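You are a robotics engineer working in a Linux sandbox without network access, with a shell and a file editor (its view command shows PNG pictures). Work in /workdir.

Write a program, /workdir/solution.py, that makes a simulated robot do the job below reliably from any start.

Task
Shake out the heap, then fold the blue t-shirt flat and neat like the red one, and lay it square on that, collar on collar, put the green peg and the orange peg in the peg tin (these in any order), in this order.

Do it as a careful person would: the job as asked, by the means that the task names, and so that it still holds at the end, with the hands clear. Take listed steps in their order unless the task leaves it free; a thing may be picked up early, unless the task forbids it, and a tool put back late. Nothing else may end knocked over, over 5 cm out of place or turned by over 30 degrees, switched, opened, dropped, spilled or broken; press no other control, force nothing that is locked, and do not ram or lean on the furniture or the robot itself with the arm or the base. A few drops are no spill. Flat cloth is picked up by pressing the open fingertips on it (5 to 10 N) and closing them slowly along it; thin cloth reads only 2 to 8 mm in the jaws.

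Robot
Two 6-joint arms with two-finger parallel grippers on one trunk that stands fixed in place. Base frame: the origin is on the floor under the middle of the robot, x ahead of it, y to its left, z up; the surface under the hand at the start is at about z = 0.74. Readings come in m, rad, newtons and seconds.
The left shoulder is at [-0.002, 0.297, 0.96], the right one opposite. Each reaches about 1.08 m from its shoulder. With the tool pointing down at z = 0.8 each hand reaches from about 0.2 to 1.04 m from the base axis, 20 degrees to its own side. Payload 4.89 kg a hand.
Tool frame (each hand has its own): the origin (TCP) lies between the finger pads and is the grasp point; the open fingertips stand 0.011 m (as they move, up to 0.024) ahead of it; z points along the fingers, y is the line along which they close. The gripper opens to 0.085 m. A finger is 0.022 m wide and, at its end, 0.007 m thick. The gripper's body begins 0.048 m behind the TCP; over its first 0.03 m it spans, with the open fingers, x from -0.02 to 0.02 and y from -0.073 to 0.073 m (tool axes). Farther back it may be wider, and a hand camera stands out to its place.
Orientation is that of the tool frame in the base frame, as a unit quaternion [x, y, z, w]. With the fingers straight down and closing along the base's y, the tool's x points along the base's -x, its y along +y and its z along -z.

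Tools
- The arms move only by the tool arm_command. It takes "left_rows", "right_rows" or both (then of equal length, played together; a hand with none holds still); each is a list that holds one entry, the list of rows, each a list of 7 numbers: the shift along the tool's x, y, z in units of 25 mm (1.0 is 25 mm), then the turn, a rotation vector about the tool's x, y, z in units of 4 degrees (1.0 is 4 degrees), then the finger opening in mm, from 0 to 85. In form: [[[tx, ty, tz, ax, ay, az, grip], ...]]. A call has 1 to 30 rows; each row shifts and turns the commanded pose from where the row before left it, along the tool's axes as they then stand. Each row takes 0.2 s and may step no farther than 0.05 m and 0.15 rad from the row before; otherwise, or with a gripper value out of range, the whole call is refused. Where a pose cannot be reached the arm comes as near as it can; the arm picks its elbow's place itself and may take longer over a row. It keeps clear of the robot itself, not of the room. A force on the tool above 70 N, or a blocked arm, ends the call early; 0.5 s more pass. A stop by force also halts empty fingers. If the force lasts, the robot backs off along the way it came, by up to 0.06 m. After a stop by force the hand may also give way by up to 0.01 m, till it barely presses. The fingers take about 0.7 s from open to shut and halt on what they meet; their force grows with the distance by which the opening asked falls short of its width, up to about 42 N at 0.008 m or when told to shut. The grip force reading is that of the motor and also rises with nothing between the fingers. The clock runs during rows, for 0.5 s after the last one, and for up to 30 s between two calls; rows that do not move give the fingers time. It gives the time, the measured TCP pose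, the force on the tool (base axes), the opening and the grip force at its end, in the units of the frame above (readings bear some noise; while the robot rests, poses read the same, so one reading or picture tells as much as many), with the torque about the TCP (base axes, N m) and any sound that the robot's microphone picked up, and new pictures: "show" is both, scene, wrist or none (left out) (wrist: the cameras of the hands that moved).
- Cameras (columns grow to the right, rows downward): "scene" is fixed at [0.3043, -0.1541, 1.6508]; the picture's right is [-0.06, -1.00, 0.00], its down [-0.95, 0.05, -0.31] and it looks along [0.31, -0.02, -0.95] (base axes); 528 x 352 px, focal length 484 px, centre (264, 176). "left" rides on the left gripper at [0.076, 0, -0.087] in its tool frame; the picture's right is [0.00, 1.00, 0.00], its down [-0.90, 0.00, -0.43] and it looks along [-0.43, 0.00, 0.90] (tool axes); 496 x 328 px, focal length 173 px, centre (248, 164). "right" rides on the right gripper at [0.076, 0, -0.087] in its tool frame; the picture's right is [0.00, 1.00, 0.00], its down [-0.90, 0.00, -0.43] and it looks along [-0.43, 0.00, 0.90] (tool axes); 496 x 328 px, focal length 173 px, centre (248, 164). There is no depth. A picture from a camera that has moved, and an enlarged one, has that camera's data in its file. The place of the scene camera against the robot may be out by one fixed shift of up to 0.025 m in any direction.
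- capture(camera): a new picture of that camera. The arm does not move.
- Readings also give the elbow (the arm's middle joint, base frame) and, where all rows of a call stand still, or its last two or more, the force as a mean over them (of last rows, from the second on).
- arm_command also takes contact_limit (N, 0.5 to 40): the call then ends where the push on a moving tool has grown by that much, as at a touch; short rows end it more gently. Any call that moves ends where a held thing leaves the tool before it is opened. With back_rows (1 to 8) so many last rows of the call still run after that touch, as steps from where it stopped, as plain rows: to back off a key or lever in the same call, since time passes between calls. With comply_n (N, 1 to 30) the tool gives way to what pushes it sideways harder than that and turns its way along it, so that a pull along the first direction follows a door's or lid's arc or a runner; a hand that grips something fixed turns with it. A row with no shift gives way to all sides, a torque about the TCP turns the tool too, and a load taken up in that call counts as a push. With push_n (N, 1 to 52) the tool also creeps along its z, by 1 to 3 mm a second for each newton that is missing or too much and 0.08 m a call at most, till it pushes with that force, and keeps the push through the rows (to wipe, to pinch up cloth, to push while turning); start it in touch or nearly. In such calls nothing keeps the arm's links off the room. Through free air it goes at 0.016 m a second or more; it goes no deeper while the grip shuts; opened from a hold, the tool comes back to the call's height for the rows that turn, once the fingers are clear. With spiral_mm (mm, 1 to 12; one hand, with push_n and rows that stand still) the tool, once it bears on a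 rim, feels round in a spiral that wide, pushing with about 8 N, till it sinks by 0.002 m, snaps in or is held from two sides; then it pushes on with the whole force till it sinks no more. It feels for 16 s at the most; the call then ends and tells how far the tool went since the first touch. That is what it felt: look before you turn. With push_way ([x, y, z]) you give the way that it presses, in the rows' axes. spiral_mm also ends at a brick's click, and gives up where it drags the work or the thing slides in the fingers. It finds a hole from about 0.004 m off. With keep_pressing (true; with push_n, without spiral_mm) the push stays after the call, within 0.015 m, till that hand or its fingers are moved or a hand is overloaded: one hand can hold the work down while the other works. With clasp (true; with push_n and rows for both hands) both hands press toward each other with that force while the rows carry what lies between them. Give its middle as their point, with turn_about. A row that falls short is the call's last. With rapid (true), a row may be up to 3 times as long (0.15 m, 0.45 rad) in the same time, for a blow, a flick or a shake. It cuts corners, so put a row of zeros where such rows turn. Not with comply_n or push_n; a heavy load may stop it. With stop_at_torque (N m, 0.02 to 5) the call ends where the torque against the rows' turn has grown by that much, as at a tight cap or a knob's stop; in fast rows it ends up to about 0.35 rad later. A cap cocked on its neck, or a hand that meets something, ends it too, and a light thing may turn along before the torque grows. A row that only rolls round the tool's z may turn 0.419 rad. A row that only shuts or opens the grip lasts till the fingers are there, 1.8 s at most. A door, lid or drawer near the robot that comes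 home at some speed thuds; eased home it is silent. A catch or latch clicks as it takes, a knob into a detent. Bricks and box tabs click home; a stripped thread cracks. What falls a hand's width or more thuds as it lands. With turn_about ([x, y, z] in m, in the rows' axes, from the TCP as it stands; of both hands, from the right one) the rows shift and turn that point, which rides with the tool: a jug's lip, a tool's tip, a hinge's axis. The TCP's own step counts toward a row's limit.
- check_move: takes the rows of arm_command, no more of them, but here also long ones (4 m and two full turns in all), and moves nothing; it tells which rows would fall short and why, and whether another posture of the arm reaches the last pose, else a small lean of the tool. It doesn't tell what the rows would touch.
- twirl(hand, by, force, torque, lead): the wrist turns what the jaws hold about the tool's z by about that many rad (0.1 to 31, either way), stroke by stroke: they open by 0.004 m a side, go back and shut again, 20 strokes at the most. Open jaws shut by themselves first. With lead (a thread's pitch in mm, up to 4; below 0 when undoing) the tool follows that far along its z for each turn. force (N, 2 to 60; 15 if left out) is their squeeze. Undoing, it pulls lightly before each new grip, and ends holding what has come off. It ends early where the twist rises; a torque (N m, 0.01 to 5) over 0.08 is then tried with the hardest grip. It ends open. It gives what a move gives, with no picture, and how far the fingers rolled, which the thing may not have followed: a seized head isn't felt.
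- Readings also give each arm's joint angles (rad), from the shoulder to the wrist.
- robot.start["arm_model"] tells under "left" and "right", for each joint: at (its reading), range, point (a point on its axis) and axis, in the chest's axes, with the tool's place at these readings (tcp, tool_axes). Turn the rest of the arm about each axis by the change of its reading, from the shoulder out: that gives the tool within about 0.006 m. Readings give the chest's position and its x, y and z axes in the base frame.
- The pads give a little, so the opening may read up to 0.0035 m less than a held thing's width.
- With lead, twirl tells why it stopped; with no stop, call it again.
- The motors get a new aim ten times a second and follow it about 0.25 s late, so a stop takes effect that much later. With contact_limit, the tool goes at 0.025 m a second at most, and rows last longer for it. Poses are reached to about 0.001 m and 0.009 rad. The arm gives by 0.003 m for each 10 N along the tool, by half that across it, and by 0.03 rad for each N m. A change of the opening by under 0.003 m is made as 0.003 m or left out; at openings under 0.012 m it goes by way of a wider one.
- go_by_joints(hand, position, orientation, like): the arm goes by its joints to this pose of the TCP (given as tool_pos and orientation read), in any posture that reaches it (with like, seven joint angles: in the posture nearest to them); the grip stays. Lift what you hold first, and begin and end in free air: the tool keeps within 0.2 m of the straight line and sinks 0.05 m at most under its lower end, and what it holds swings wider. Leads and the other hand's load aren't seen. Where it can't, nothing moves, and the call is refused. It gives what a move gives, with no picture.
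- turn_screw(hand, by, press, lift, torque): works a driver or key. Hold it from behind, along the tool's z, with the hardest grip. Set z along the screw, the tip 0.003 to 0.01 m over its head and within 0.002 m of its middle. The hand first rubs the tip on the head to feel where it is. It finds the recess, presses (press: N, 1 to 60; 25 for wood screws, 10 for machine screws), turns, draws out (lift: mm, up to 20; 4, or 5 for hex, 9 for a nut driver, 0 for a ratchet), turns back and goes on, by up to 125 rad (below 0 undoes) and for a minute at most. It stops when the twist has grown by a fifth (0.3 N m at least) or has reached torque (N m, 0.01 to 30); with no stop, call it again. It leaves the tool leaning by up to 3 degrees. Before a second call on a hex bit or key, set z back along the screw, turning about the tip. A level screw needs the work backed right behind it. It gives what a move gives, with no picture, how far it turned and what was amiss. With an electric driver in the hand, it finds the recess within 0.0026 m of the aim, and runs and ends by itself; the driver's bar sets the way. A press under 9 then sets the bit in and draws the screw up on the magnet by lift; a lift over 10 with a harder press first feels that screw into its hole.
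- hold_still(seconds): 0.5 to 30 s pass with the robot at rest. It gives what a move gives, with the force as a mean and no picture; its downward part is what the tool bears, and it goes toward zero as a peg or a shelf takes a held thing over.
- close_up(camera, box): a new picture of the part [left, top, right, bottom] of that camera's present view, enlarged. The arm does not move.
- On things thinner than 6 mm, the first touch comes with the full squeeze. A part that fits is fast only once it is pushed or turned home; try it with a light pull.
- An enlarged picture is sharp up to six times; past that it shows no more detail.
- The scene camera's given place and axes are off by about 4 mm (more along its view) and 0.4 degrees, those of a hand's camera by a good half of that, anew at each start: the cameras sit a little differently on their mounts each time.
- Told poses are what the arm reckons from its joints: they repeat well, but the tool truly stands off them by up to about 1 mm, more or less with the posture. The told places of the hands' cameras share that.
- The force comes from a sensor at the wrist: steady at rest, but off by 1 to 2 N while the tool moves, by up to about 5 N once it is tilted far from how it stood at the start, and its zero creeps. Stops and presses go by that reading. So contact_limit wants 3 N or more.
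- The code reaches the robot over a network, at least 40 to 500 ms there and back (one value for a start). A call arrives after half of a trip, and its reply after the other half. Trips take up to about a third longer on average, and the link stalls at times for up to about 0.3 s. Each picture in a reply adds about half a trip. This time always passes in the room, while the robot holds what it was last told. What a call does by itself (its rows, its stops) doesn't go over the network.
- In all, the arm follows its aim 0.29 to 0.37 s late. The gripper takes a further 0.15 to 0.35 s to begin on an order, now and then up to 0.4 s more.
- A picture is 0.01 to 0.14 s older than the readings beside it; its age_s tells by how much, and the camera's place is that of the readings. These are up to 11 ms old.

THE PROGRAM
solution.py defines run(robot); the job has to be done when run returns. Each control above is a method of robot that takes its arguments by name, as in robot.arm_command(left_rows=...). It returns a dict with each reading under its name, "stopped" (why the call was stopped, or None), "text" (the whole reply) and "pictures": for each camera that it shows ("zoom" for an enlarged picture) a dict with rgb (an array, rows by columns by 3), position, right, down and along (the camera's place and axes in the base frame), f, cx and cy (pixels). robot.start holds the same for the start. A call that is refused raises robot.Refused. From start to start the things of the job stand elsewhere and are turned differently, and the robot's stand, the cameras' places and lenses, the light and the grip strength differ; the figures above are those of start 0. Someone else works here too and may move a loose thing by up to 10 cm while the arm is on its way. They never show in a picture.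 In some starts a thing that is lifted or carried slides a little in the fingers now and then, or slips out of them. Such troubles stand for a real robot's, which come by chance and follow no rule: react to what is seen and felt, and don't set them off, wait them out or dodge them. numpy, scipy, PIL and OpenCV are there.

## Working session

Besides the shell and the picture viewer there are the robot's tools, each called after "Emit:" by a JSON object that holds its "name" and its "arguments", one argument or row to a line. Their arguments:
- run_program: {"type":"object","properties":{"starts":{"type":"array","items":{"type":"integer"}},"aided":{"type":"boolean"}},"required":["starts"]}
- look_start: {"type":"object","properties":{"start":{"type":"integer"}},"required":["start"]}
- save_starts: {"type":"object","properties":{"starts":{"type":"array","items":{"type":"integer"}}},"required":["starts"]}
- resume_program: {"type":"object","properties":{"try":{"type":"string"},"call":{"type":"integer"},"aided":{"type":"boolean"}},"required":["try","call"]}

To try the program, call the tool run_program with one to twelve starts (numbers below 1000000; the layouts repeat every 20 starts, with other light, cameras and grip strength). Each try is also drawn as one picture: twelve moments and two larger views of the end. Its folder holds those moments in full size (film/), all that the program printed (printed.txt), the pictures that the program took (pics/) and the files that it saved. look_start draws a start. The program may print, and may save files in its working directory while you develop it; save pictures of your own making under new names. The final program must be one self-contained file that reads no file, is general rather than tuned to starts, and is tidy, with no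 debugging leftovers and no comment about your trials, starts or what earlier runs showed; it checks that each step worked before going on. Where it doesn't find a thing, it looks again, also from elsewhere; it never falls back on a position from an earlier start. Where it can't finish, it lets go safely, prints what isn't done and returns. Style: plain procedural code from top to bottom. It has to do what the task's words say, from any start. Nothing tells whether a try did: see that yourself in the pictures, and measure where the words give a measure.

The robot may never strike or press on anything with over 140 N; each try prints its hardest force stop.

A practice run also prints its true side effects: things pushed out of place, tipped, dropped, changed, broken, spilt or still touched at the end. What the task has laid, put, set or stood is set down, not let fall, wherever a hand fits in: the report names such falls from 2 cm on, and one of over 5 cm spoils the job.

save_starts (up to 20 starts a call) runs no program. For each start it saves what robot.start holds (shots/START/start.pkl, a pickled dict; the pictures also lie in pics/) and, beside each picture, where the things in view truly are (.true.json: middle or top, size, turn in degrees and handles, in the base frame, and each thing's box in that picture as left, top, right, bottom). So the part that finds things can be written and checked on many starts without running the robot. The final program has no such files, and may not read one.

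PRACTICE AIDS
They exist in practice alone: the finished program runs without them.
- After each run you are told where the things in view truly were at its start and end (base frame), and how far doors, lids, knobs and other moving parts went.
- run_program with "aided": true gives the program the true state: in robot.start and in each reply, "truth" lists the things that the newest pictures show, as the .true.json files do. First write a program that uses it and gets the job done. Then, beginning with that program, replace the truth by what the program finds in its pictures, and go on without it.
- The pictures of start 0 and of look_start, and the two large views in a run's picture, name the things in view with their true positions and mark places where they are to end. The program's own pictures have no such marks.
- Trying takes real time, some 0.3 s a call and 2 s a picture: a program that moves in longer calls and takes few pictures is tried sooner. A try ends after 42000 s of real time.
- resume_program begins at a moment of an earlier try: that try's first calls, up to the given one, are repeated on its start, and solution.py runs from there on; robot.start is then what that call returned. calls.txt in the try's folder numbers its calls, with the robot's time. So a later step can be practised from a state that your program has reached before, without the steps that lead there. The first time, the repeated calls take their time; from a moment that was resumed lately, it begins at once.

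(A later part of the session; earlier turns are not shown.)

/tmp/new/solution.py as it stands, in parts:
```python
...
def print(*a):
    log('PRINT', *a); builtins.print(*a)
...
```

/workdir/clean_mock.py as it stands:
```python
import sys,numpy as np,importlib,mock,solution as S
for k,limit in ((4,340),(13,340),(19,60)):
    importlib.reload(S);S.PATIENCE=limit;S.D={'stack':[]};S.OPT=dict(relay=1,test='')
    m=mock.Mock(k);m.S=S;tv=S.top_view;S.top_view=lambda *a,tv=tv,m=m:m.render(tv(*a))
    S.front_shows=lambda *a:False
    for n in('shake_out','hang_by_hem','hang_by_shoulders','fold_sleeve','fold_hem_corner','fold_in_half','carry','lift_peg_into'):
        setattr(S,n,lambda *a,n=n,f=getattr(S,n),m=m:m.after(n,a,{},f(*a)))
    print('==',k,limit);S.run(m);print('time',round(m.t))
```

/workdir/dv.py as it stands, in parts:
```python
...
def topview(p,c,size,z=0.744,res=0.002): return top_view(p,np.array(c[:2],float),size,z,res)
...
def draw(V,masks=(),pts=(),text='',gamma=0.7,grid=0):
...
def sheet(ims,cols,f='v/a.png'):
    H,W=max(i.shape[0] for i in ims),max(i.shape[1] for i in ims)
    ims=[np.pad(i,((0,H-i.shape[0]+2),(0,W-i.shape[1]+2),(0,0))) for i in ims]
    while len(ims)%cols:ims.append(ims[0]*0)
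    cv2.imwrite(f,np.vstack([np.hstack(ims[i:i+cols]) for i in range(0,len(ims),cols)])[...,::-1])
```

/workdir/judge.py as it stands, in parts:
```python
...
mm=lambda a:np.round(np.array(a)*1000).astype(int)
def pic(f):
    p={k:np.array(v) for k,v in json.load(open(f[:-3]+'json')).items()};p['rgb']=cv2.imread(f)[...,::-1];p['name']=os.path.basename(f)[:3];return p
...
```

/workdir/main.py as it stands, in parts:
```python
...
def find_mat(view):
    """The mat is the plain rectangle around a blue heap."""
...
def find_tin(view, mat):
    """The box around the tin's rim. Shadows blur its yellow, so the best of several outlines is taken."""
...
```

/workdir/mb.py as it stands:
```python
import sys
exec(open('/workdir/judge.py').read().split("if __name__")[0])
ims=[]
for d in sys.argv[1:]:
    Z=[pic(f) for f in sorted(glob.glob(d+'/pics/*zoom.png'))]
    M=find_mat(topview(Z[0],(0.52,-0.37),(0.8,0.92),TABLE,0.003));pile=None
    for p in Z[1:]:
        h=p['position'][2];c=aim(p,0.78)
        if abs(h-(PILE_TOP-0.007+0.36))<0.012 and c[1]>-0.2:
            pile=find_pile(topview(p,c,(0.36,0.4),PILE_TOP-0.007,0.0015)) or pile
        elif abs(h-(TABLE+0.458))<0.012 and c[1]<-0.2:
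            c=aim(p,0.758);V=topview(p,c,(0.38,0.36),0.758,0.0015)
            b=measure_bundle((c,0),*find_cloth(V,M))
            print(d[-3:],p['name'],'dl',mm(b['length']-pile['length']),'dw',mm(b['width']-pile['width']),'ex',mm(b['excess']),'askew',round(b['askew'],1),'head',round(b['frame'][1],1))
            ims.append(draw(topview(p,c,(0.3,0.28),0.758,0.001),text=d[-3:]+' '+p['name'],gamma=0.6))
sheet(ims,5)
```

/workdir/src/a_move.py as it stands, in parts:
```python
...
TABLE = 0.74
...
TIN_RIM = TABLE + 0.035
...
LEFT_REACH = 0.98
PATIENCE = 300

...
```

Emit:
{"name": "run_program", "arguments": {
  "starts": [393,394,395,396,397,398,399,400,402,410]
}}

```text
start 393: the program ran to its end; ended at 280 s after 98 calls; force stops 0; side effects: none; picture: runs/023_start393/film.png
truly, at the start (base frame, m): blue t-shirt middle [0.483, -0.419, 0.773], its own corners (two of the hem, then the upper outer ends) [[0.411, -0.426, 0.741], [0.471, -0.413, 0.741], [0.536, -0.514, 0.741], [0.44, -0.338, 0.741]], the middle of its top edge [0.556, -0.423, 0.742], 19% lying open; green peg middle [0.555, -0.133, 0.748], turned -38.0 degrees; peg tin top [0.57, 0.033, 0.744], turned -84.0 degrees; orange peg middle [0.554, -0.055, 0.748], turned 2.0 degrees; blue rag middle [0.617, 0.242, 0.841], its own corners [[0.73, 0.153, 0.841], [0.708, 0.349, 0.841], [0.511, 0.328, 0.841], [0.533, 0.132, 0.841]], 100% lying open; peg tin middle [0.57, 0.033, 0.757], turned -84.0 degrees; bean jug middle [0.804, 0.228, 0.896], turned -70.0 degrees; wicker basket middle [0.74, -0.026, 0.77], turned -92.0 degrees; folded red t-shirt middle [0.355, -0.054, 0.771], turned -92.0 degrees; folded cream t-shirt middle [0.365, -0.053, 0.75], turned -95.0 degrees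; spice mill leaflet middle [0.37, 0.325, 0.84], turned -90.0 degrees
truly, at the end (base frame, m): blue t-shirt middle [0.346, -0.052, 0.797], its own corners (two of the hem, then the upper outer ends) [[0.426, -0.031, 0.792], [0.401, -0.11, 0.798], [0.361, -0.068, 0.798], [0.388, -0.09, 0.806]], the middle of its top edge [0.451, -0.05, 0.783], 26% lying open; green peg middle [0.608, 0.006, 0.752], turned 76.0 degrees; peg tin top [0.592, 0.019, 0.744], turned -102.0 degrees; orange peg middle [0.575, 0.018, 0.752], turned 76.0 degrees; peg tin middle [0.592, 0.019, 0.757], turned -102.0 degrees; wicker basket middle [0.74, -0.026, 0.77], turned -92.0 degrees; blue rag middle [0.617, 0.242, 0.841], its own corners [[0.73, 0.153, 0.841], [0.708, 0.349, 0.841], [0.511, 0.328, 0.841], [0.533, 0.132, 0.841]], 100% lying open; spice mill leaflet middle [0.37, 0.325, 0.84], turned -90.0 degrees; bean jug middle [0.804, 0.228, 0.896], turned -70.0 degrees; crust dish middle [0.82, 0.55, 0.852], turned 90.0 degrees; folded red t-shirt middle [0.355, -0.054, 0.771], turned -92.0 degrees; folded cream t-shirt middle [0.365, -0.053, 0.75], turned -95.0 degrees; dry crust middle [0.84, 0.536, 0.855], turned 61.0 degrees
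Done: folding and stacking the blue t-shirt.
Done: putting the green peg in the tin.
Done: putting the orange peg in the tin.

start 394: the program ran to its end; ended at 312 s after 110 calls; force stops 0; side effects: none; picture: runs/023_start394/film.png
truly, at the start (base frame, m): blue t-shirt middle [0.533, -0.419, 0.773], its own corners (two of the hem, then the upper outer ends) [[0.461, -0.426, 0.741], [0.521, -0.413, 0.741], [0.586, -0.514, 0.741], [0.49, -0.338, 0.741]], the middle of its top edge [0.606, -0.423, 0.742], 19% lying open; green peg middle [0.605, -0.105, 0.748], turned -6.0 degrees; peg tin top [0.605, 0.035, 0.744], turned -90.0 degrees; orange peg middle [0.608, -0.057, 0.748], turned 2.0 degrees; peg tin middle [0.605, 0.035, 0.757], turned -90.0 degrees; folded red t-shirt middle [0.414, -0.01, 0.771], turned -89.0 degrees; folded cream t-shirt middle [0.424, -0.006, 0.75], turned -92.0 degrees; blue rag middle [0.667, 0.242, 0.841], its own corners [[0.78, 0.153, 0.841], [0.758, 0.349, 0.841], [0.561, 0.328, 0.841], [0.583, 0.132, 0.841]], 100% lying open; wicker basket middle [0.768, -0.043, 0.77], turned -93.0 degrees; bean jug middle [0.854, 0.228, 0.896], turned -70.0 degrees; spice mill leaflet middle [0.42, 0.325, 0.84], turned -90.0 degrees
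truly, at the end (base frame, m): blue t-shirt middle [0.405, -0.011, 0.796], its own corners (two of the hem, then the upper outer ends) [[0.49, 0.024, 0.796], [0.472, -0.023, 0.798], [0.441, 0.04, 0.791], [0.44, -0.045, 0.796]], the middle of its top edge [0.514, 0.005, 0.785], 27% lying open; green peg middle [0.609, 0.042, 0.751], turned 89.0 degrees; peg tin top [0.603, 0.035, 0.744], turned -90.0 degrees; orange peg middle [0.59, 0.04, 0.752], turned 86.0 degrees; wicker basket middle [0.768, -0.043, 0.77], turned -93.0 degrees; peg tin middle [0.603, 0.035, 0.757], turned -90.0 degrees; blue rag middle [0.667, 0.242, 0.841], its own corners [[0.78, 0.153, 0.841], [0.758, 0.349, 0.841], [0.561, 0.328, 0.841], [0.583, 0.132, 0.841]], 100% lying open; spice mill leaflet middle [0.42, 0.325, 0.84], turned -90.0 degrees; folded red t-shirt middle [0.414, -0.01, 0.771], turned -89.0 degrees; bean jug middle [0.854, 0.228, 0.896], turned -70.0 degrees; folded cream t-shirt middle [0.424, -0.006, 0.75], turned -92.0 degrees; crust dish middle [0.87, 0.55, 0.852], turned 90.0 degrees; dry crust middle [0.89, 0.537, 0.855], turned 61.0 degrees
Done: folding and stacking the blue t-shirt.
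While moving the green peg, a move was stopped: stopped in row 5 (right hand): the held thing left the tool; the commanded pose is now the measured one.
Done: putting the green peg in the tin.
Done: putting the orange peg in the tin.

start 395: the program ran to its end; ended at 306 s after 106 calls; force stops 0; side effects: none; picture: runs/023_start395/film.png
truly, at the start (base frame, m): blue t-shirt middle [0.483, -0.369, 0.773], its own corners (two of the hem, then the upper outer ends) [[0.411, -0.376, 0.741], [0.471, -0.363, 0.741], [0.536, -0.464, 0.741], [0.44, -0.288, 0.741]], the middle of its top edge [0.556, -0.373, 0.742], 19% lying open; green peg middle [0.565, -0.077, 0.748], turned -31.0 degrees; peg tin top [0.555, 0.085, 0.744], turned -90.0 degrees; orange peg middle [0.559, 0.004, 0.748], turned 9.0 degrees; peg tin middle [0.555, 0.085, 0.757], turned -90.0 degrees; blue rag middle [0.617, 0.292, 0.841], its own corners [[0.73, 0.203, 0.841], [0.708, 0.399, 0.841], [0.511, 0.378, 0.841], [0.533, 0.182, 0.841]], 100% lying open; folded red t-shirt middle [0.359, -0.035, 0.771], turned -83.0 degrees; bean jug middle [0.804, 0.278, 0.896], turned -70.0 degrees; wicker basket middle [0.769, 0.003, 0.77], turned -78.0 degrees; folded cream t-shirt middle [0.371, -0.025, 0.75], turned -85.0 degrees; filter lid middle [0.52, -0.763, 0.855], turned -90.0 degrees; spice mill leaflet middle [0.37, 0.375, 0.84], turned -90.0 degrees; drip filter middle [0.52, -0.763, 0.823], turned -90.0 degrees; enamel cup middle [0.511, -0.759, 0.775], turned 160.0 degrees
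truly, at the end (base frame, m): blue t-shirt middle [0.352, -0.037, 0.795], its own corners (two of the hem, then the upper outer ends) [[0.439, 0.025, 0.789], [0.401, -0.08, 0.797], [0.367, 0.021, 0.792], [0.409, -0.07, 0.805]], the middle of its top edge [0.462, -0.028, 0.786], 27% lying open; green peg middle [0.562, 0.087, 0.752], turned 89.0 degrees; peg tin top [0.556, 0.086, 0.744], turned -90.0 degrees; orange peg middle [0.543, 0.085, 0.752], turned 86.0 degrees; peg tin middle [0.556, 0.086, 0.757], turned -90.0 degrees; wicker basket middle [0.769, 0.003, 0.77], turned -78.0 degrees; blue rag middle [0.617, 0.292, 0.841], its own corners [[0.73, 0.203, 0.841], [0.708, 0.399, 0.841], [0.511, 0.378, 0.841], [0.533, 0.182, 0.841]], 100% lying open; spice mill leaflet middle [0.37, 0.375, 0.84], turned -90.0 degrees; bean jug middle [0.804, 0.278, 0.896], turned -70.0 degrees; folded red t-shirt middle [0.359, -0.035, 0.771], turned -83.0 degrees; folded cream t-shirt middle [0.371, -0.025, 0.75], turned -85.0 degrees; crust dish middle [0.82, 0.6, 0.852], turned 90.0 degrees
Done: folding and stacking the blue t-shirt.
Done: putting the green peg in the tin.
While moving the orange peg, the fingers missed the peg.
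Done: putting the orange peg in the tin.

start 396: the program ran to its end; ended at 323 s after 104 calls; force stops 0; side effects: none; picture: runs/023_start396/film.png
truly, at the start (base frame, m): blue t-shirt middle [0.483, -0.369, 0.773], its own corners (two of the hem, then the upper outer ends) [[0.411, -0.376, 0.741], [0.47, -0.364, 0.741], [0.536, -0.465, 0.741], [0.439, -0.288, 0.741]], the middle of its top edge [0.556, -0.373, 0.742], 19% lying open; green peg middle [0.56, -0.072, 0.748], turned 91.0 degrees; peg tin top [0.555, 0.085, 0.744], turned -90.0 degrees; orange peg middle [0.558, -0.002, 0.748], turned 8.0 degrees; coffee tray leaflet middle [0.849, -0.385, 0.873], turned -90.0 degrees; peg tin middle [0.555, 0.085, 0.757], turned -90.0 degrees; blue rag middle [0.617, 0.292, 0.841], its own corners [[0.73, 0.203, 0.841], [0.708, 0.399, 0.841], [0.511, 0.378, 0.841], [0.533, 0.182, 0.841]], 100% lying open; wicker basket middle [0.724, 0.021, 0.77], turned -95.0 degrees; folded red t-shirt middle [0.356, -0.001, 0.771], turned -84.0 degrees; folded cream t-shirt middle [0.368, 0.007, 0.75], turned -87.0 degrees; filter lid middle [0.52, -0.763, 0.855], turned -90.0 degrees; bean jug middle [0.804, 0.278, 0.896], turned -70.0 degrees; drip filter middle [0.52, -0.763, 0.823], turned -90.0 degrees; enamel cup middle [0.511, -0.76, 0.775], turned 160.0 degrees
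truly, at the end (base frame, m): blue t-shirt middle [0.347, -0.004, 0.795], its own corners (two of the hem, then the upper outer ends) [[0.421, 0.046, 0.797], [0.429, -0.015, 0.791], [0.359, -0.01, 0.788], [0.395, -0.044, 0.796]], the middle of its top edge [0.455, 0.01, 0.784], 27% lying open; green peg middle [0.574, 0.082, 0.752], turned 91.0 degrees; peg tin top [0.556, 0.085, 0.744], turned -90.0 degrees; orange peg middle [0.549, 0.084, 0.752], turned 93.0 degrees; wicker basket middle [0.724, 0.021, 0.77], turned -95.0 degrees; peg tin middle [0.556, 0.085, 0.757], turned -90.0 degrees; blue rag middle [0.617, 0.292, 0.841], its own corners [[0.73, 0.203, 0.841], [0.708, 0.399, 0.841], [0.511, 0.378, 0.841], [0.533, 0.182, 0.841]], 100% lying open; spice mill leaflet middle [0.37, 0.375, 0.84], turned -90.0 degrees; bean jug middle [0.804, 0.278, 0.896], turned -70.0 degrees; folded red t-shirt middle [0.356, -0.001, 0.771], turned -84.0 degrees; folded cream t-shirt middle [0.368, 0.007, 0.75], turned -87.0 degrees; crust dish middle [0.82, 0.6, 0.852], turned 90.0 degrees
Done: folding and stacking the blue t-shirt.
Done: putting the green peg in the tin.
Done: putting the orange peg in the tin.

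start 397: the program ran to its end; ended at 335 s after 106 calls; force stops 0; side effects: none; picture: runs/023_start397/film.png
truly, at the start (base frame, m): blue t-shirt middle [0.577, -0.481, 0.773], its own corners (two of the hem, then the upper outer ends) [[0.649, -0.474, 0.741], [0.59, -0.486, 0.741], [0.525, -0.385, 0.741], [0.621, -0.561, 0.741]], the middle of its top edge [0.504, -0.477, 0.742], 19% lying open; green peg middle [0.663, -0.177, 0.748], turned -12.0 degrees; peg tin top [0.655, -0.015, 0.744], turned -90.0 degrees; orange peg middle [0.686, -0.116, 0.748], turned 17.0 degrees; folded red t-shirt middle [0.462, -0.071, 0.771], turned -95.0 degrees; peg tin middle [0.655, -0.015, 0.757], turned -90.0 degrees; folded cream t-shirt middle [0.472, -0.073, 0.75], turned -98.0 degrees; blue rag middle [0.717, 0.192, 0.841], its own corners [[0.83, 0.103, 0.841], [0.808, 0.299, 0.841], [0.611, 0.278, 0.841], [0.633, 0.082, 0.841]], 100% lying open; spice mill leaflet middle [0.47, 0.275, 0.84], turned -90.0 degrees; wicker basket middle [0.851, -0.086, 0.77], turned -90.0 degrees; bean jug middle [0.904, 0.178, 0.896], turned -70.0 degrees
truly, at the end (base frame, m): blue t-shirt middle [0.45, -0.068, 0.794], its own corners (two of the hem, then the upper outer ends) [[0.524, -0.045, 0.798], [0.511, -0.114, 0.796], [0.495, -0.03, 0.79], [0.482, -0.119, 0.797]], the middle of its top edge [0.567, -0.07, 0.784], 29% lying open; green peg middle [0.665, -0.019, 0.752], turned 92.0 degrees; peg tin top [0.656, -0.014, 0.744], turned -90.0 degrees; orange peg middle [0.647, -0.016, 0.752], turned 90.0 degrees; peg tin middle [0.656, -0.014, 0.757], turned -90.0 degrees; wicker basket middle [0.851, -0.086, 0.77], turned -90.0 degrees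; blue rag middle [0.717, 0.192, 0.841], its own corners [[0.83, 0.103, 0.841], [0.808, 0.299, 0.841], [0.611, 0.278, 0.841], [0.633, 0.082, 0.841]], 100% lying open; dry crust middle [0.896, 0.485, 0.855], turned -57.0 degrees; spice mill leaflet middle [0.47, 0.275, 0.84], turned -90.0 degrees; folded red t-shirt middle [0.462, -0.071, 0.771], turned -95.0 degrees; crust dish middle [0.92, 0.5, 0.852], turned 90.0 degrees; bean jug middle [0.904, 0.178, 0.896], turned -70.0 degrees; folded cream t-shirt middle [0.472, -0.073, 0.75], turned -98.0 degrees; dry crust middle [0.94, 0.487, 0.855], turned 61.0 degrees
Done: folding and stacking the blue t-shirt.
Done: putting the green peg in the tin.
Done: putting the orange peg in the tin.

start 398: the program ran to its end; ended at 277 s after 104 calls; force stops 0; side effects: none; picture: runs/023_start398/film.png
truly, at the start (base frame, m): blue t-shirt middle [0.583, -0.369, 0.773], its own corners (two of the hem, then the upper outer ends) [[0.511, -0.376, 0.741], [0.571, -0.363, 0.741], [0.636, -0.464, 0.741], [0.54, -0.288, 0.741]], the middle of its top edge [0.656, -0.373, 0.742], 19% lying open; green peg middle [0.641, -0.065, 0.748], turned -132.0 degrees; peg tin top [0.655, 0.085, 0.744], turned -90.0 degrees; orange peg middle [0.677, -0.001, 0.748], turned 11.0 degrees; folded red t-shirt middle [0.455, 0.02, 0.771], turned -88.0 degrees; peg tin middle [0.655, 0.085, 0.757], turned -90.0 degrees; folded cream t-shirt middle [0.465, 0.025, 0.75], turned -90.0 degrees; filter lid middle [0.62, -0.763, 0.855], turned -90.0 degrees; drip filter middle [0.62, -0.763, 0.823], turned -90.0 degrees; blue rag middle [0.717, 0.292, 0.841], its own corners [[0.83, 0.203, 0.841], [0.808, 0.399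, 0.841], [0.611, 0.378, 0.841], [0.633, 0.182, 0.841]], 100% lying open; coffee tray leaflet middle [0.949, -0.385, 0.873], turned -90.0 degrees; enamel cup middle [0.611, -0.759, 0.775], turned 160.0 degrees; spice mill leaflet middle [0.47, 0.375, 0.84], turned -90.0 degrees; wicker basket middle [0.836, 0.014, 0.77], turned -92.0 degrees; bean jug middle [0.904, 0.278, 0.896], turned -70.0 degrees
truly, at the end (base frame, m): blue t-shirt middle [0.441, 0.014, 0.796], its own corners (two of the hem, then the upper outer ends) [[0.5, 0.044, 0.794], [0.488, 0.01, 0.794], [0.448, -0.022, 0.791], [0.499, -0.033, 0.803]], the middle of its top edge [0.555, 0.018, 0.783], 26% lying open; green peg middle [0.676, 0.079, 0.752], turned -87.0 degrees; peg tin top [0.658, 0.086, 0.744], turned -91.0 degrees; orange peg middle [0.649, 0.079, 0.752], turned 88.0 degrees; wicker basket middle [0.836, 0.014, 0.77], turned -92.0 degrees; peg tin middle [0.658, 0.086, 0.757], turned -91.0 degrees; blue rag middle [0.717, 0.292, 0.841], its own corners [[0.83, 0.203, 0.841], [0.808, 0.399, 0.841], [0.611, 0.378, 0.841], [0.633, 0.182, 0.841]], 100% lying open; spice mill leaflet middle [0.47, 0.375, 0.84], turned -90.0 degrees; bean jug middle [0.904, 0.278, 0.896], turned -70.0 degrees; folded red t-shirt middle [0.455, 0.02, 0.771], turned -88.0 degrees; folded cream t-shirt middle [0.465, 0.025, 0.75], turned -90.0 degrees; crust dish middle [0.92, 0.6, 0.852], turned 90.0 degrees
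Done: folding and stacking the blue t-shirt.
Done: putting the green peg in the tin.
Done: putting the orange peg in the tin.

start 399: the program ran to its end; ended at 322 s after 106 calls; force stops 0; side effects: none; picture: runs/023_start399/film.png
truly, at the start (base frame, m): blue t-shirt middle [0.527, -0.431, 0.773], its own corners (two of the hem, then the upper outer ends) [[0.599, -0.424, 0.741], [0.54, -0.436, 0.741], [0.475, -0.335, 0.741], [0.571, -0.511, 0.741]], the middle of its top edge [0.454, -0.427, 0.742], 19% lying open; green peg middle [0.601, -0.124, 0.748], turned -21.0 degrees; peg tin top [0.605, 0.035, 0.744], turned -90.0 degrees; orange peg middle [0.59, -0.063, 0.748], turned 21.0 degrees; peg tin middle [0.605, 0.035, 0.757], turned -90.0 degrees; folded red t-shirt middle [0.398, -0.041, 0.771], turned -89.0 degrees; folded cream t-shirt middle [0.408, -0.037, 0.75], turned -91.0 degrees; blue rag middle [0.667, 0.242, 0.841], its own corners [[0.78, 0.153, 0.841], [0.758, 0.349, 0.841], [0.561, 0.328, 0.841], [0.583, 0.132, 0.841]], 100% lying open; wicker basket middle [0.809, -0.042, 0.77], turned -96.0 degrees; filter lid middle [0.57, -0.813, 0.855], turned -90.0 degrees; bean jug middle [0.854, 0.228, 0.896], turned -70.0 degrees; spice mill leaflet middle [0.42, 0.325, 0.84], turned -90.0 degrees; coffee tray leaflet middle [0.899, -0.435, 0.873], turned -90.0 degrees
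truly, at the end (base frame, m): blue t-shirt middle [0.39, -0.043, 0.797], its own corners (two of the hem, then the upper outer ends) [[0.477, -0.006, 0.784], [0.446, -0.056, 0.801], [0.375, -0.064, 0.793], [0.449, -0.054, 0.805]], the middle of its top edge [0.504, -0.059, 0.785], 27% lying open; green peg middle [0.617, 0.035, 0.752], turned 90.0 degrees; peg tin top [0.606, 0.035, 0.744], turned -91.0 degrees; orange peg middle [0.598, 0.034, 0.752], turned 89.0 degrees; peg tin middle [0.606, 0.035, 0.757], turned -91.0 degrees; wicker basket middle [0.809, -0.042, 0.77], turned -96.0 degrees; blue rag middle [0.667, 0.242, 0.841], its own corners [[0.78, 0.153, 0.841], [0.758, 0.349, 0.841], [0.561, 0.328, 0.841], [0.583, 0.132, 0.841]], 100% lying open; spice mill leaflet middle [0.42, 0.325, 0.84], turned -90.0 degrees; bean jug middle [0.854, 0.228, 0.896], turned -70.0 degrees; crust dish middle [0.87, 0.55, 0.852], turned 90.0 degrees; folded red t-shirt middle [0.398, -0.041, 0.771], turned -89.0 degrees; folded cream t-shirt middle [0.408, -0.037, 0.75], turned -91.0 degrees
Done: folding and stacking the blue t-shirt.
Done: putting the green peg in the tin.
Done: putting the orange peg in the tin.

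start 400: the program ran to its end; ended at 408 s after 120 calls; force stops 0; side effects: none; picture: runs/023_start400/film.png
truly, at the start (base frame, m): blue t-shirt middle [0.577, -0.431, 0.773], its own corners (two of the hem, then the upper outer ends) [[0.649, -0.424, 0.741], [0.59, -0.436, 0.741], [0.524, -0.335, 0.741], [0.621, -0.512, 0.741]], the middle of its top edge [0.504, -0.427, 0.742], 19% lying open; green peg middle [0.656, -0.099, 0.748], turned -2.0 degrees; peg tin top [0.655, 0.035, 0.744], turned -90.0 degrees; orange peg middle [0.691, -0.059, 0.748], turned 5.0 degrees; folded red t-shirt middle [0.456, -0.006, 0.771], turned -89.0 degrees; peg tin middle [0.655, 0.035, 0.757], turned -90.0 degrees; blue rag middle [0.717, 0.242, 0.841], its own corners [[0.83, 0.153, 0.841], [0.808, 0.349, 0.841], [0.611, 0.328, 0.841], [0.633, 0.132, 0.841]], 100% lying open; folded cream t-shirt middle [0.466, -0.002, 0.75], turned -91.0 degrees; spice mill leaflet middle [0.47, 0.325, 0.84], turned -90.0 degrees; bean jug middle [0.904, 0.228, 0.896], turned -70.0 degrees; wicker basket middle [0.86, -0.04, 0.77], turned -90.0 degrees
truly, at the end (base frame, m): blue t-shirt middle [0.446, -0.006, 0.796], its own corners (two of the hem, then the upper outer ends) [[0.518, 0.008, 0.79], [0.476, -0.066, 0.8], [0.47, 0.037, 0.791], [0.47, -0.012, 0.791]], the middle of its top edge [0.558, -0.011, 0.783], 25% lying open; green peg middle [0.677, 0.025, 0.752], turned 88.0 degrees; peg tin top [0.658, 0.035, 0.744], turned -91.0 degrees; orange peg middle [0.65, 0.026, 0.752], turned 88.0 degrees; peg tin middle [0.658, 0.035, 0.757], turned -91.0 degrees; wicker basket middle [0.86, -0.04, 0.77], turned -90.0 degrees; blue rag middle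 [0.717, 0.242, 0.841], its own corners [[0.83, 0.153, 0.841], [0.808, 0.349, 0.841], [0.611, 0.328, 0.841], [0.633, 0.132, 0.841]], 100% lying open; spice mill leaflet middle [0.47, 0.325, 0.84], turned -90.0 degrees; bean jug middle [0.904, 0.228, 0.896], turned -70.0 degrees; crust dish middle [0.92, 0.55, 0.852], turned 90.0 degrees; folded red t-shirt middle [0.456, -0.006, 0.771], turned -89.0 degrees; dry crust middle [0.94, 0.536, 0.855], turned 61.0 degrees; folded cream t-shirt middle [0.466, -0.002, 0.75], turned -91.0 degrees
Done: folding and stacking the blue t-shirt.
Done: putting the green peg in the tin.
Done: putting the orange peg in the tin.

start 402: the program ran to its end; ended at 308 s after 112 calls; force stops 0; side effects: none; picture: runs/023_start402/film.png
truly, at the start (base frame, m): blue t-shirt middle [0.527, -0.431, 0.773], its own corners (two of the hem, then the upper outer ends) [[0.599, -0.424, 0.741], [0.54, -0.436, 0.741], [0.475, -0.335, 0.741], [0.571, -0.511, 0.741]], the middle of its top edge [0.454, -0.427, 0.742], 19% lying open; green peg middle [0.605, -0.105, 0.748], turned -6.0 degrees; peg tin top [0.605, 0.035, 0.744], turned -90.0 degrees; orange peg middle [0.605, -0.053, 0.748], turned 8.0 degrees; peg tin middle [0.605, 0.035, 0.757], turned -90.0 degrees; blue rag middle [0.667, 0.242, 0.841], its own corners [[0.78, 0.153, 0.841], [0.758, 0.349, 0.841], [0.561, 0.328, 0.841], [0.583, 0.132, 0.841]], 100% lying open; folded red t-shirt middle [0.413, -0.013, 0.771], turned -90.0 degrees; folded cream t-shirt middle [0.423, -0.01, 0.75], turned -93.0 degrees; spice mill leaflet middle [0.42, 0.325, 0.84], turned -90.0 degrees; wicker basket middle [0.778, -0.05, 0.77], turned -100.0 degrees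; bean jug middle [0.854, 0.228, 0.896], turned -70.0 degrees
truly, at the end (base frame, m): blue t-shirt middle [0.411, -0.014, 0.798], its own corners (two of the hem, then the upper outer ends) [[0.493, 0.007, 0.792], [0.46, -0.059, 0.806], [0.419, -0.004, 0.791], [0.439, 0.028, 0.799]], the middle of its top edge [0.515, -0.031, 0.783], 25% lying open; green peg middle [0.617, 0.039, 0.752], turned 90.0 degrees; peg tin top [0.606, 0.036, 0.744], turned -92.0 degrees; orange peg middle [0.596, 0.038, 0.752], turned 90.0 degrees; wicker basket middle [0.778, -0.05, 0.77], turned -100.0 degrees; peg tin middle [0.606, 0.036, 0.757], turned -92.0 degrees; blue rag middle [0.667, 0.242, 0.841], its own corners [[0.78, 0.153, 0.841], [0.758, 0.349, 0.841], [0.561, 0.328, 0.841], [0.583, 0.132, 0.841]], 100% lying open; spice mill leaflet middle [0.42, 0.325, 0.84], turned -90.0 degrees; bean jug middle [0.854, 0.228, 0.896], turned -70.0 degrees; folded red t-shirt middle [0.413, -0.013, 0.771], turned -90.0 degrees; crust dish middle [0.87, 0.55, 0.852], turned 90.0 degrees; folded cream t-shirt middle [0.423, -0.01, 0.75], turned -93.0 degrees; dry crust middle [0.89, 0.537, 0.855], turned 61.0 degrees
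Done: folding and stacking the blue t-shirt.
Done: putting the green peg in the tin.
Done: putting the orange peg in the tin.

start 410: the program ran to its end; ended at 264 s after 98 calls; force stops 0; side effects: none; picture: runs/023_start410/film.png
truly, at the start (base frame, m): blue t-shirt middle [0.483, -0.269, 0.773], its own corners (two of the hem, then the upper outer ends) [[0.411, -0.276, 0.741], [0.47, -0.263, 0.741], [0.536, -0.364, 0.741], [0.44, -0.188, 0.741]], the middle of its top edge [0.556, -0.273, 0.742], 19% lying open; green peg middle [0.545, 0.052, 0.748], turned -10.0 degrees; peg tin top [0.555, 0.185, 0.744], turned -90.0 degrees; orange peg middle [0.555, 0.097, 0.748], turned 8.0 degrees; coffee tray leaflet middle [0.849, -0.285, 0.873], turned -90.0 degrees; peg tin middle [0.555, 0.185, 0.757], turned -90.0 degrees; blue rag middle [0.617, 0.392, 0.841], its own corners [[0.73, 0.303, 0.841], [0.708, 0.499, 0.841], [0.511, 0.478, 0.841], [0.533, 0.282, 0.841]], 100% lying open; folded red t-shirt middle [0.351, 0.117, 0.771], turned -87.0 degrees; filter lid middle [0.52, -0.663, 0.855], turned -90.0 degrees; folded cream t-shirt middle [0.361, 0.123, 0.75], turned -90.0 degrees; wicker basket middle [0.727, 0.118, 0.77], turned -86.0 degrees; bean jug middle [0.804, 0.378, 0.896], turned -70.0 degrees; drip filter middle [0.52, -0.663, 0.823], turned -90.0 degrees; enamel cup middle [0.511, -0.659, 0.775], turned 160.0 degrees; spice mill leaflet middle [0.37, 0.475, 0.84], turned -90.0 degrees
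truly, at the end (base frame, m): blue t-shirt middle [0.341, 0.119, 0.796], its own corners (two of the hem, then the upper outer ends) [[0.416, 0.167, 0.795], [0.399, 0.069, 0.8], [0.36, 0.109, 0.786], [0.373, 0.098, 0.798]], the middle of its top edge [0.453, 0.121, 0.783], 26% lying open; green peg middle [0.575, 0.184, 0.752], turned 90.0 degrees; peg tin top [0.557, 0.185, 0.744], turned -89.0 degrees; orange peg middle [0.549, 0.183, 0.752], turned 87.0 degrees; blue rag middle [0.617, 0.392, 0.841], its own corners [[0.73, 0.303, 0.841], [0.708, 0.499, 0.841], [0.511, 0.478, 0.841], [0.533, 0.282, 0.841]], 100% lying open; wicker basket middle [0.727, 0.118, 0.77], turned -86.0 degrees; peg tin middle [0.557, 0.185, 0.757], turned -89.0 degrees; bean jug middle [0.804, 0.378, 0.896], turned -70.0 degrees; spice mill leaflet middle [0.37, 0.475, 0.84], turned -90.0 degrees; folded red t-shirt middle [0.351, 0.117, 0.771], turned -87.0 degrees; folded cream t-shirt middle [0.361, 0.123, 0.75], turned -90.0 degrees; dry crust middle [0.796, 0.685, 0.855], turned -57.0 degrees; crust dish middle [0.82, 0.7, 0.852], turned 90.0 degrees
Done: folding and stacking the blue t-shirt.
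Done: putting the green peg in the tin.
Done: putting the orange peg in the tin.
```

```bash
cd /workdir; cmp solution.py runs/023_start393/solution.py && echo same; python3 mb.py runs/023_*; python3 judge.py runs/023_* | cut -c1-170; python3 - <<'E'
exec(open('/workdir/judge.py').read().split("if __name__")[0])
im=cv2.imread('v/a.png');print(im.shape)
E
```

```text
same
393 081 dl 15 dw -1 ex 4 askew 0.6 head 4.0
394 081 dl 19 dw -1 ex 2 askew -1.1 head 3.4
395 081 dl 10 dw 3 ex 1 askew 0.3 head 5.8
396 090 dl 15 dw 0 ex 2 askew 1.2 head -0.2
397 093 dl 24 dw 4 ex 3 askew 2.4 head 4.1
398 088 dl 22 dw -5 ex 2 askew -0.3 head 0.1
399 092 dl 17 dw -3 ex 3 askew 3.3 head -6.3
400 111 dl 17 dw -11 ex 4 askew -0.9 head 5.0
402 098 dl 9 dw -11 ex 5 askew 3.5 head -4.9
410 080 dl 13 dw -4 ex 3 askew 2.3 head 4.0
393 red [215 171] | beyond red: collar 1 left 15 right 0 | width 169 sticks out 10 turn 2
394 red [214 173] | beyond red: collar 7 left 6 right 3 | width 172 sticks out 5 turn 0
395 red [216 174] | beyond red: collar 9 left 8 right 7 | width 181 sticks out 4 turn 0
396 red [215 171] | beyond red: collar 5 left 11 right 7 | width 174 sticks out 8 turn 1
397 red [217 175] | beyond red: collar 11 left 13 right 12 | width 188 sticks out 5 turn 3
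398 red [210 169] | beyond red: collar 6 left -3 right 6 | width 164 sticks out 4 turn -1
399 red [211 170] | beyond red: collar 8 left 8 right 6 | width 171 sticks out 6 turn 1
400 red [209 167] | beyond red: collar 10 left 1 right 3 | width 164 sticks out 4 turn -1
402 red [214 173] | beyond red: collar 5 left 3 right 12 | width 172 sticks out 7 turn -1
410 red [212 169] | beyond red: collar 9 left 9 right 6 | width 172 sticks out 6 turn 1
(1212, 1698, 3)
```

View /workdir/v/a.png

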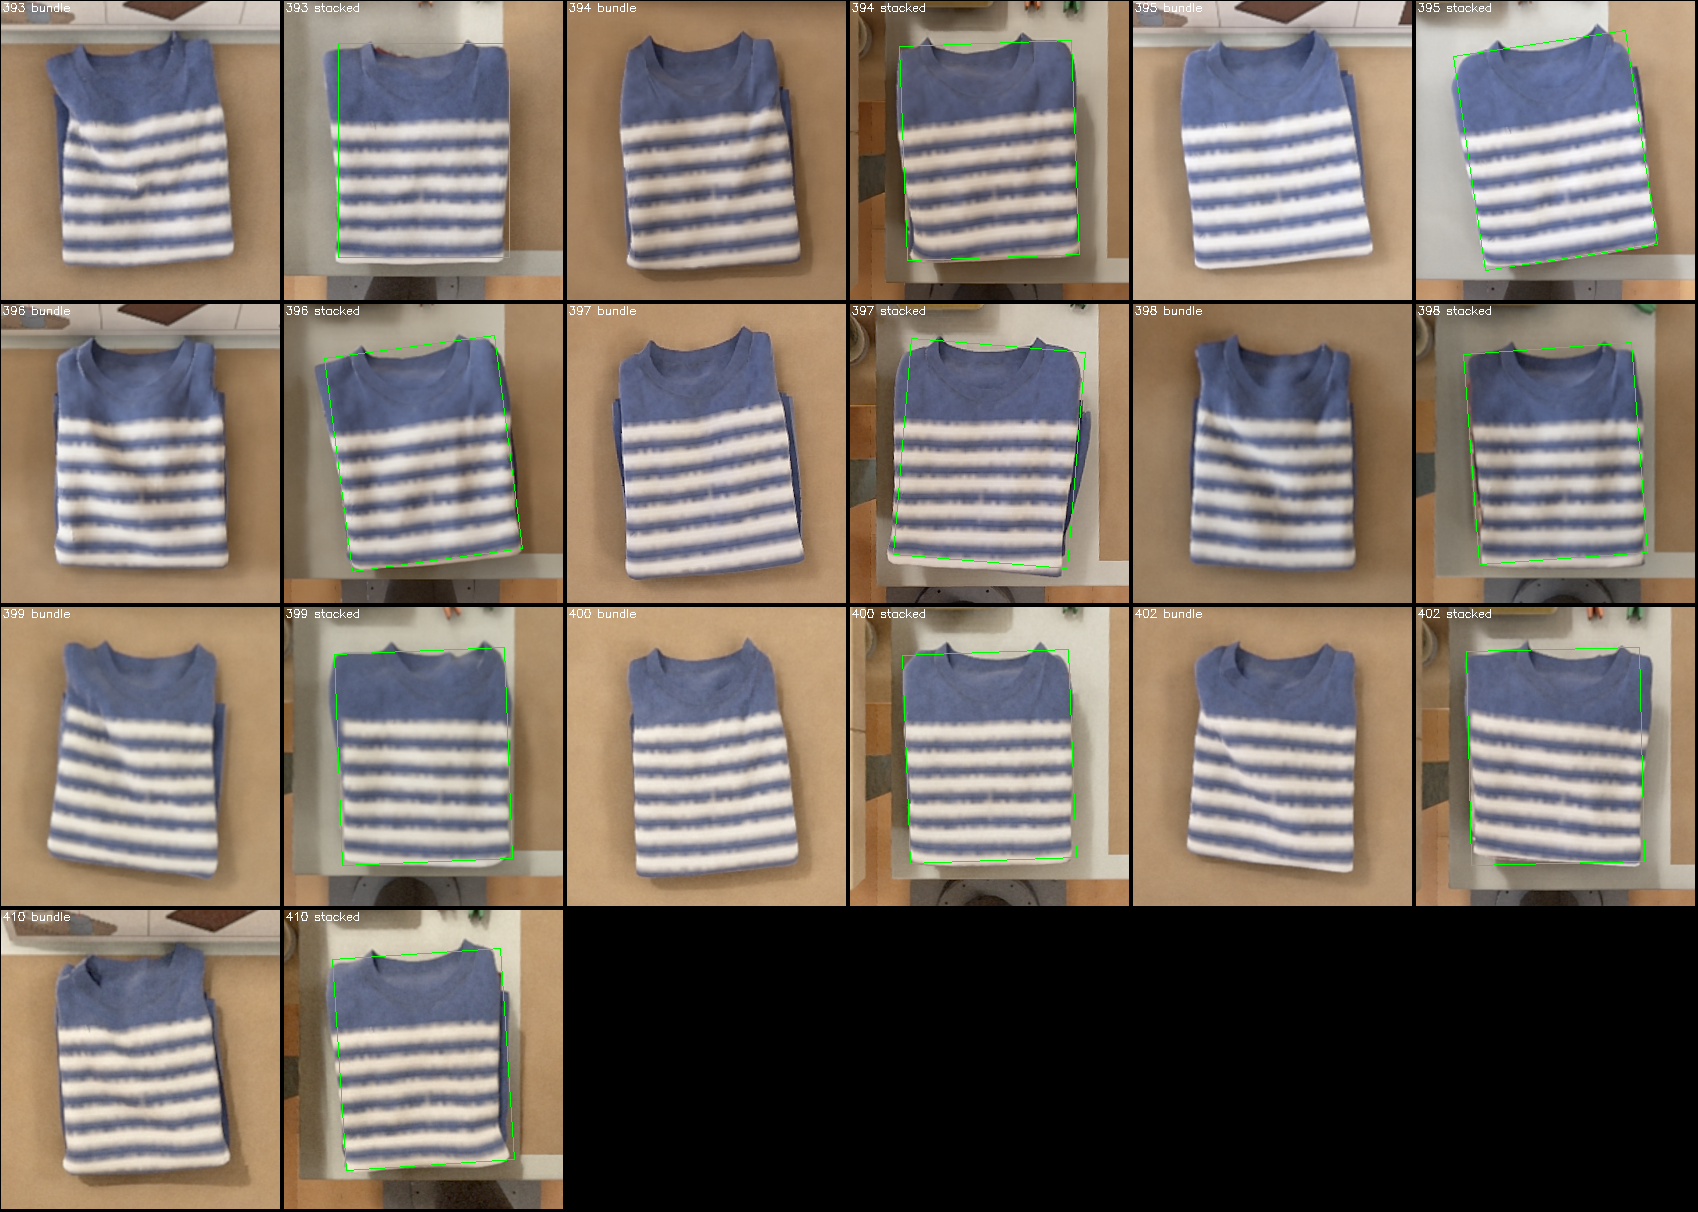

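```bash
cd /workdir; cat > pg.py <<'E'
import sys
exec(open('/workdir/judge.py').read().split("if __name__")[0])
ims=[]
for d in sys.argv[1:]:
    Z=[pic(f) for f in sorted(glob.glob(d+'/pics/*zoom.png'))]
    M=find_mat(topview(Z[0],(0.52,-0.37),(0.8,0.92),TABLE,0.003));row=[]
    c=M['middle']+[0.08,0.39]
    W=[pic(f) for f in sorted(glob.glob(d+'/pics/*_right.png'))]
    for p in (W[0],W[1],W[2],W[3]):
        if len(row)<2 and p is not W[0] and p is not W[1]: row.append(draw(topview(p,c,(0.22,0.34),TIN_RIM,0.0013),text=d[-3:]+' early '+p['name'],gamma=0.6))
    for p in Z:
        if abs(p['position'][2]-(TIN_RIM+0.28))<0.006:
            t=find_tin(topview(p,c,(0.26,0.36),TIN_RIM,0.001),M)
            print(d[-3:],p['name'],t and (mm(t['middle']),round(t['heading'])))
            row.append(draw(topview(p,c,(0.22,0.34),TIN_RIM,0.0013),text=d[-3:]+' '+p['name'],gamma=0.6))
    ims+=(row+[row[0]*0]*7)[:7]
sheet(ims,7)
E
python3 pg.py runs/023_start393 runs/023_start394 runs/023_start395; tail -32 runs/023_start394/calls.txt | tr '\n' ';'
```

```text
393 094 (array([573,  31]), -83)
393 096 (array([572,  32]), -83)
393 107 (array([573,  32]), -83)
393 109 (array([574,  32]), -84)
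393 111 (array([573,  32]), -84)
393 113 (array([574,  31]), -84)
393 124 (array([594,  19]), 78)
393 126 (array([594,  19]), 78)
394 094 (array([602,  38]), -90)
394 096 (array([602,  38]), -90)
394 108 (array([602,  38]), 89)
394 110 (array([602,  37]), -90)
394 121 (array([603,  37]), -90)
394 123 (array([603,  37]), -90)
394 125 (array([603,  38]), -90)
394 127 (array([603,  37]), -90)
394 138 (array([600,  38]), -90)
394 140 (array([600,  37]), -90)
395 094 (array([552,  87]), -90)
395 096 (array([552,  87]), -90)
395 107 (array([555,  86]), -90)
395 109 (array([555,  86]), -90)
395 111 (array([555,  86]), -90)
395 113 (array([555,  85]), -90)
395 120 (array([556,  88]), -90)
395 122 (array([556,  86]), -90)
395 133 (array([553,  88]), -90)
395 135 (array([554,  88]), -90)
79 249.0 s arm_command;80 252.2 s arm_command;81 254.0 s arm_command;82 254.7 s close_up;83 256.2 s arm_command;84 256.9 s close_up;85 259.3 s arm_command;86 261.8 s arm_command;87 264.6 s arm_command;88 268.6 s arm_command;89 271.3 s arm_command;90 273.7 s arm_command;91 275.3 s arm_command;92 279.4 s arm_command;93 280.1 s close_up;94 281.5 s arm_command;95 282.3 s close_up;96 283.7 s arm_command;97 284.5 s close_up;98 285.9 s arm_command;99 286.6 s close_up;100 288.8 s arm_command;101 291.4 s arm_command;102 294.5 s arm_command;103 298.5 s arm_command;104 301.0 s arm_command;105 303.4 s arm_command;106 305.0 s arm_command;107 308.9 s arm_command;108 309.6 s close_up;109 311.1 s arm_command;110 311.9 s close_up;
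```

View /workdir/v/a.png

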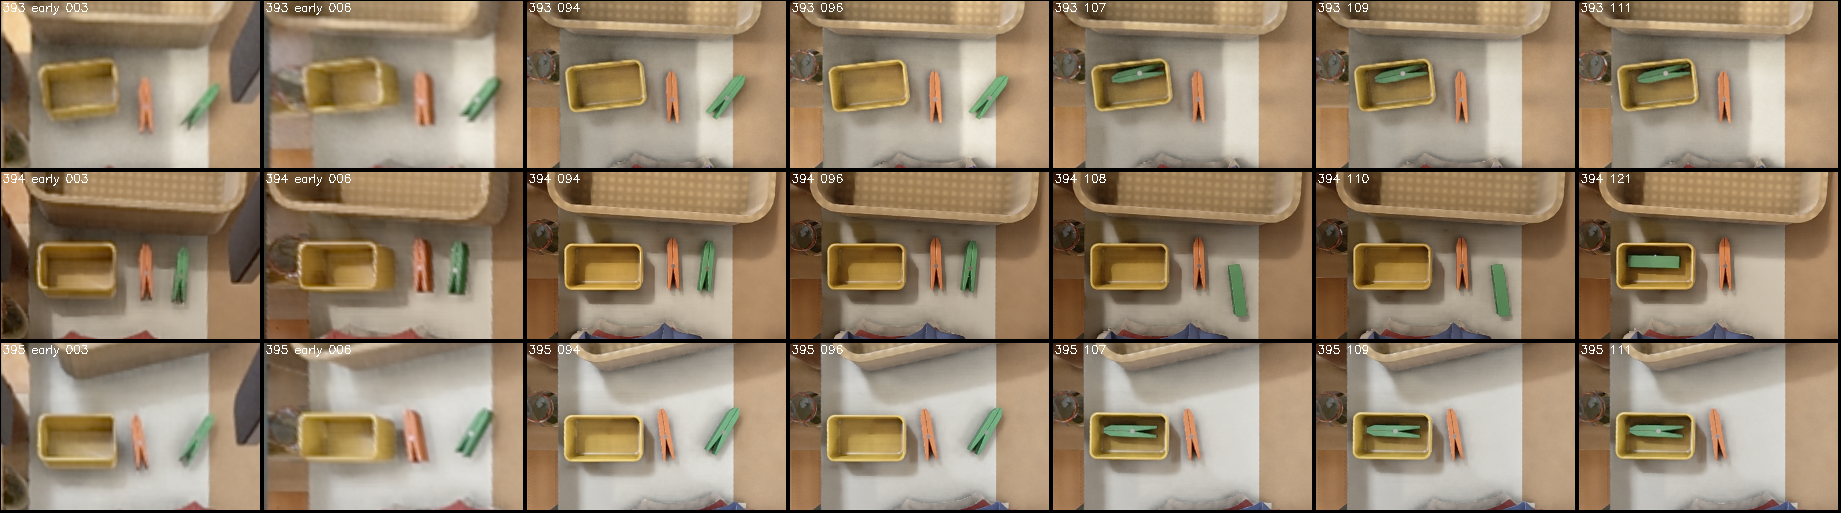

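View /workdir/runs/023_start393/film.png

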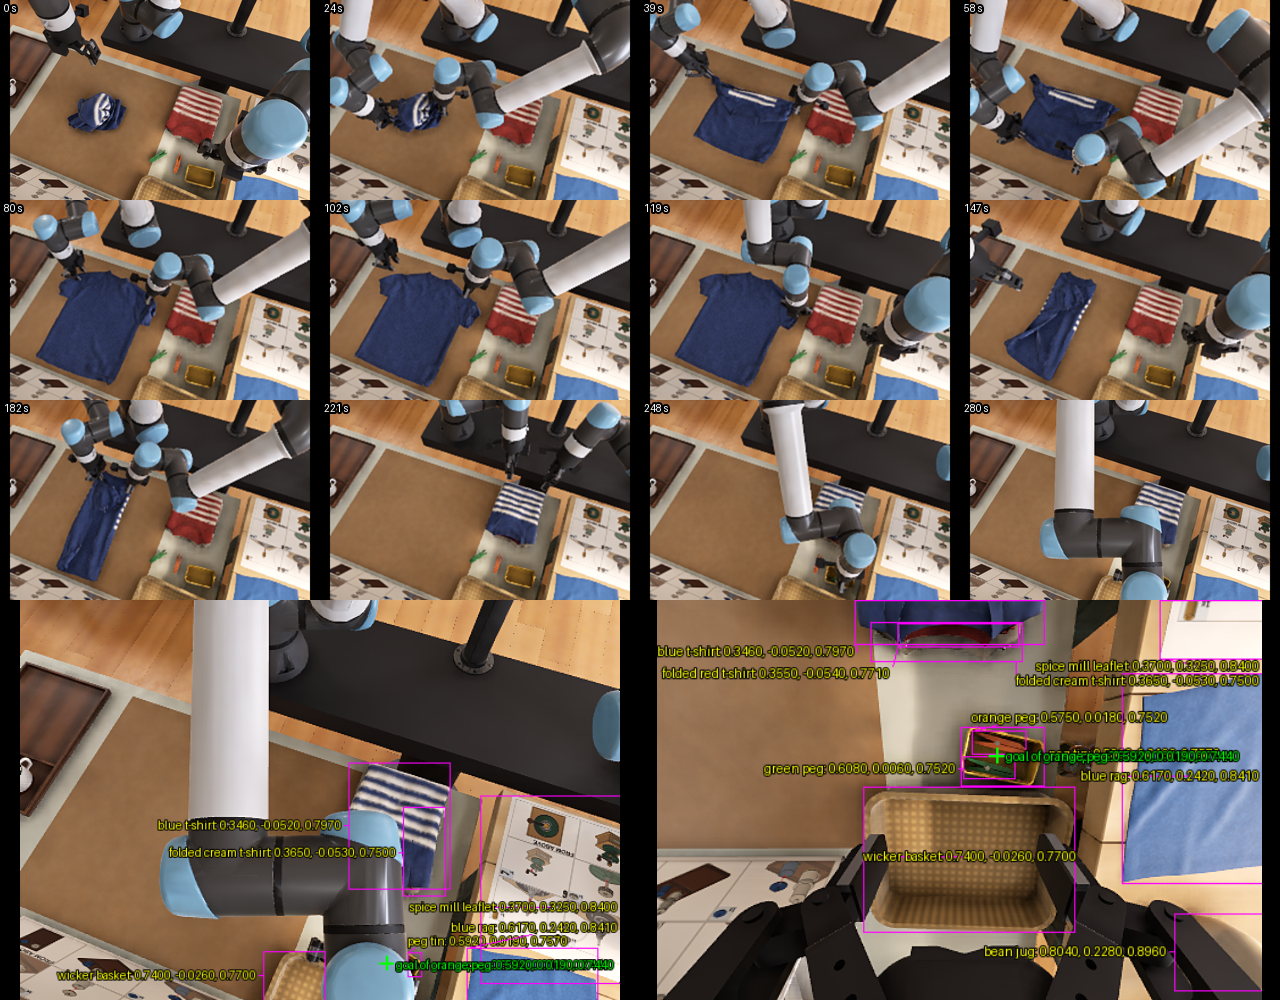

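```bash
cd /workdir; sed -i 's/^PATIENCE = 300/PATIENCE = 1600/' src/a_move.py; sh build.sh; cp main.py solution.py; diff runs/023_start393/solution.py solution.py; grep -n "open(\|pickle\|truth\|import " solution.py; grep -n "#" solution.py | grep -v -- "-----"; python3 clean_mock.py 2>&1 | tail -6; cmp main.py solution.py && echo final
```

```text
23c23
< PATIENCE = 300
---
> PATIENCE = 1600
6:import cv2
7:import numpy as np
8:from scipy.spatial.transform import Rotation
360:    # Stretched farther, the left arm would sink on to the furniture beside it.
460:    # The stripes show how wide the top layer is; find_cloth leaves out their outermost 6 mm.
721:    # Grips farther out or deeper in would leave so much collar free that it tucks itself under.
753:                # Always taking the trailing end could swap between the same two holds for ever.
804:            # A straight side may stay a little wide.
887:    # The wrists keep their splay until the collar rests, or the hanging bundle would swing askew.
== 19 60
While working on the t-shirt, the time for it has run out.
Not done: folding and stacking the blue t-shirt, since it does not lie neat and square on the red one.
Done: putting the green peg in the tin.
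Done: putting the orange peg in the tin.
time 125
final
```

```bash
cd /workdir; diff runs/023_start393/solution.py solution.py; python3 -c "import solution; print(callable(solution.run))"
```

```text
23c23
< PATIENCE = 300
---
> PATIENCE = 1600
True
```

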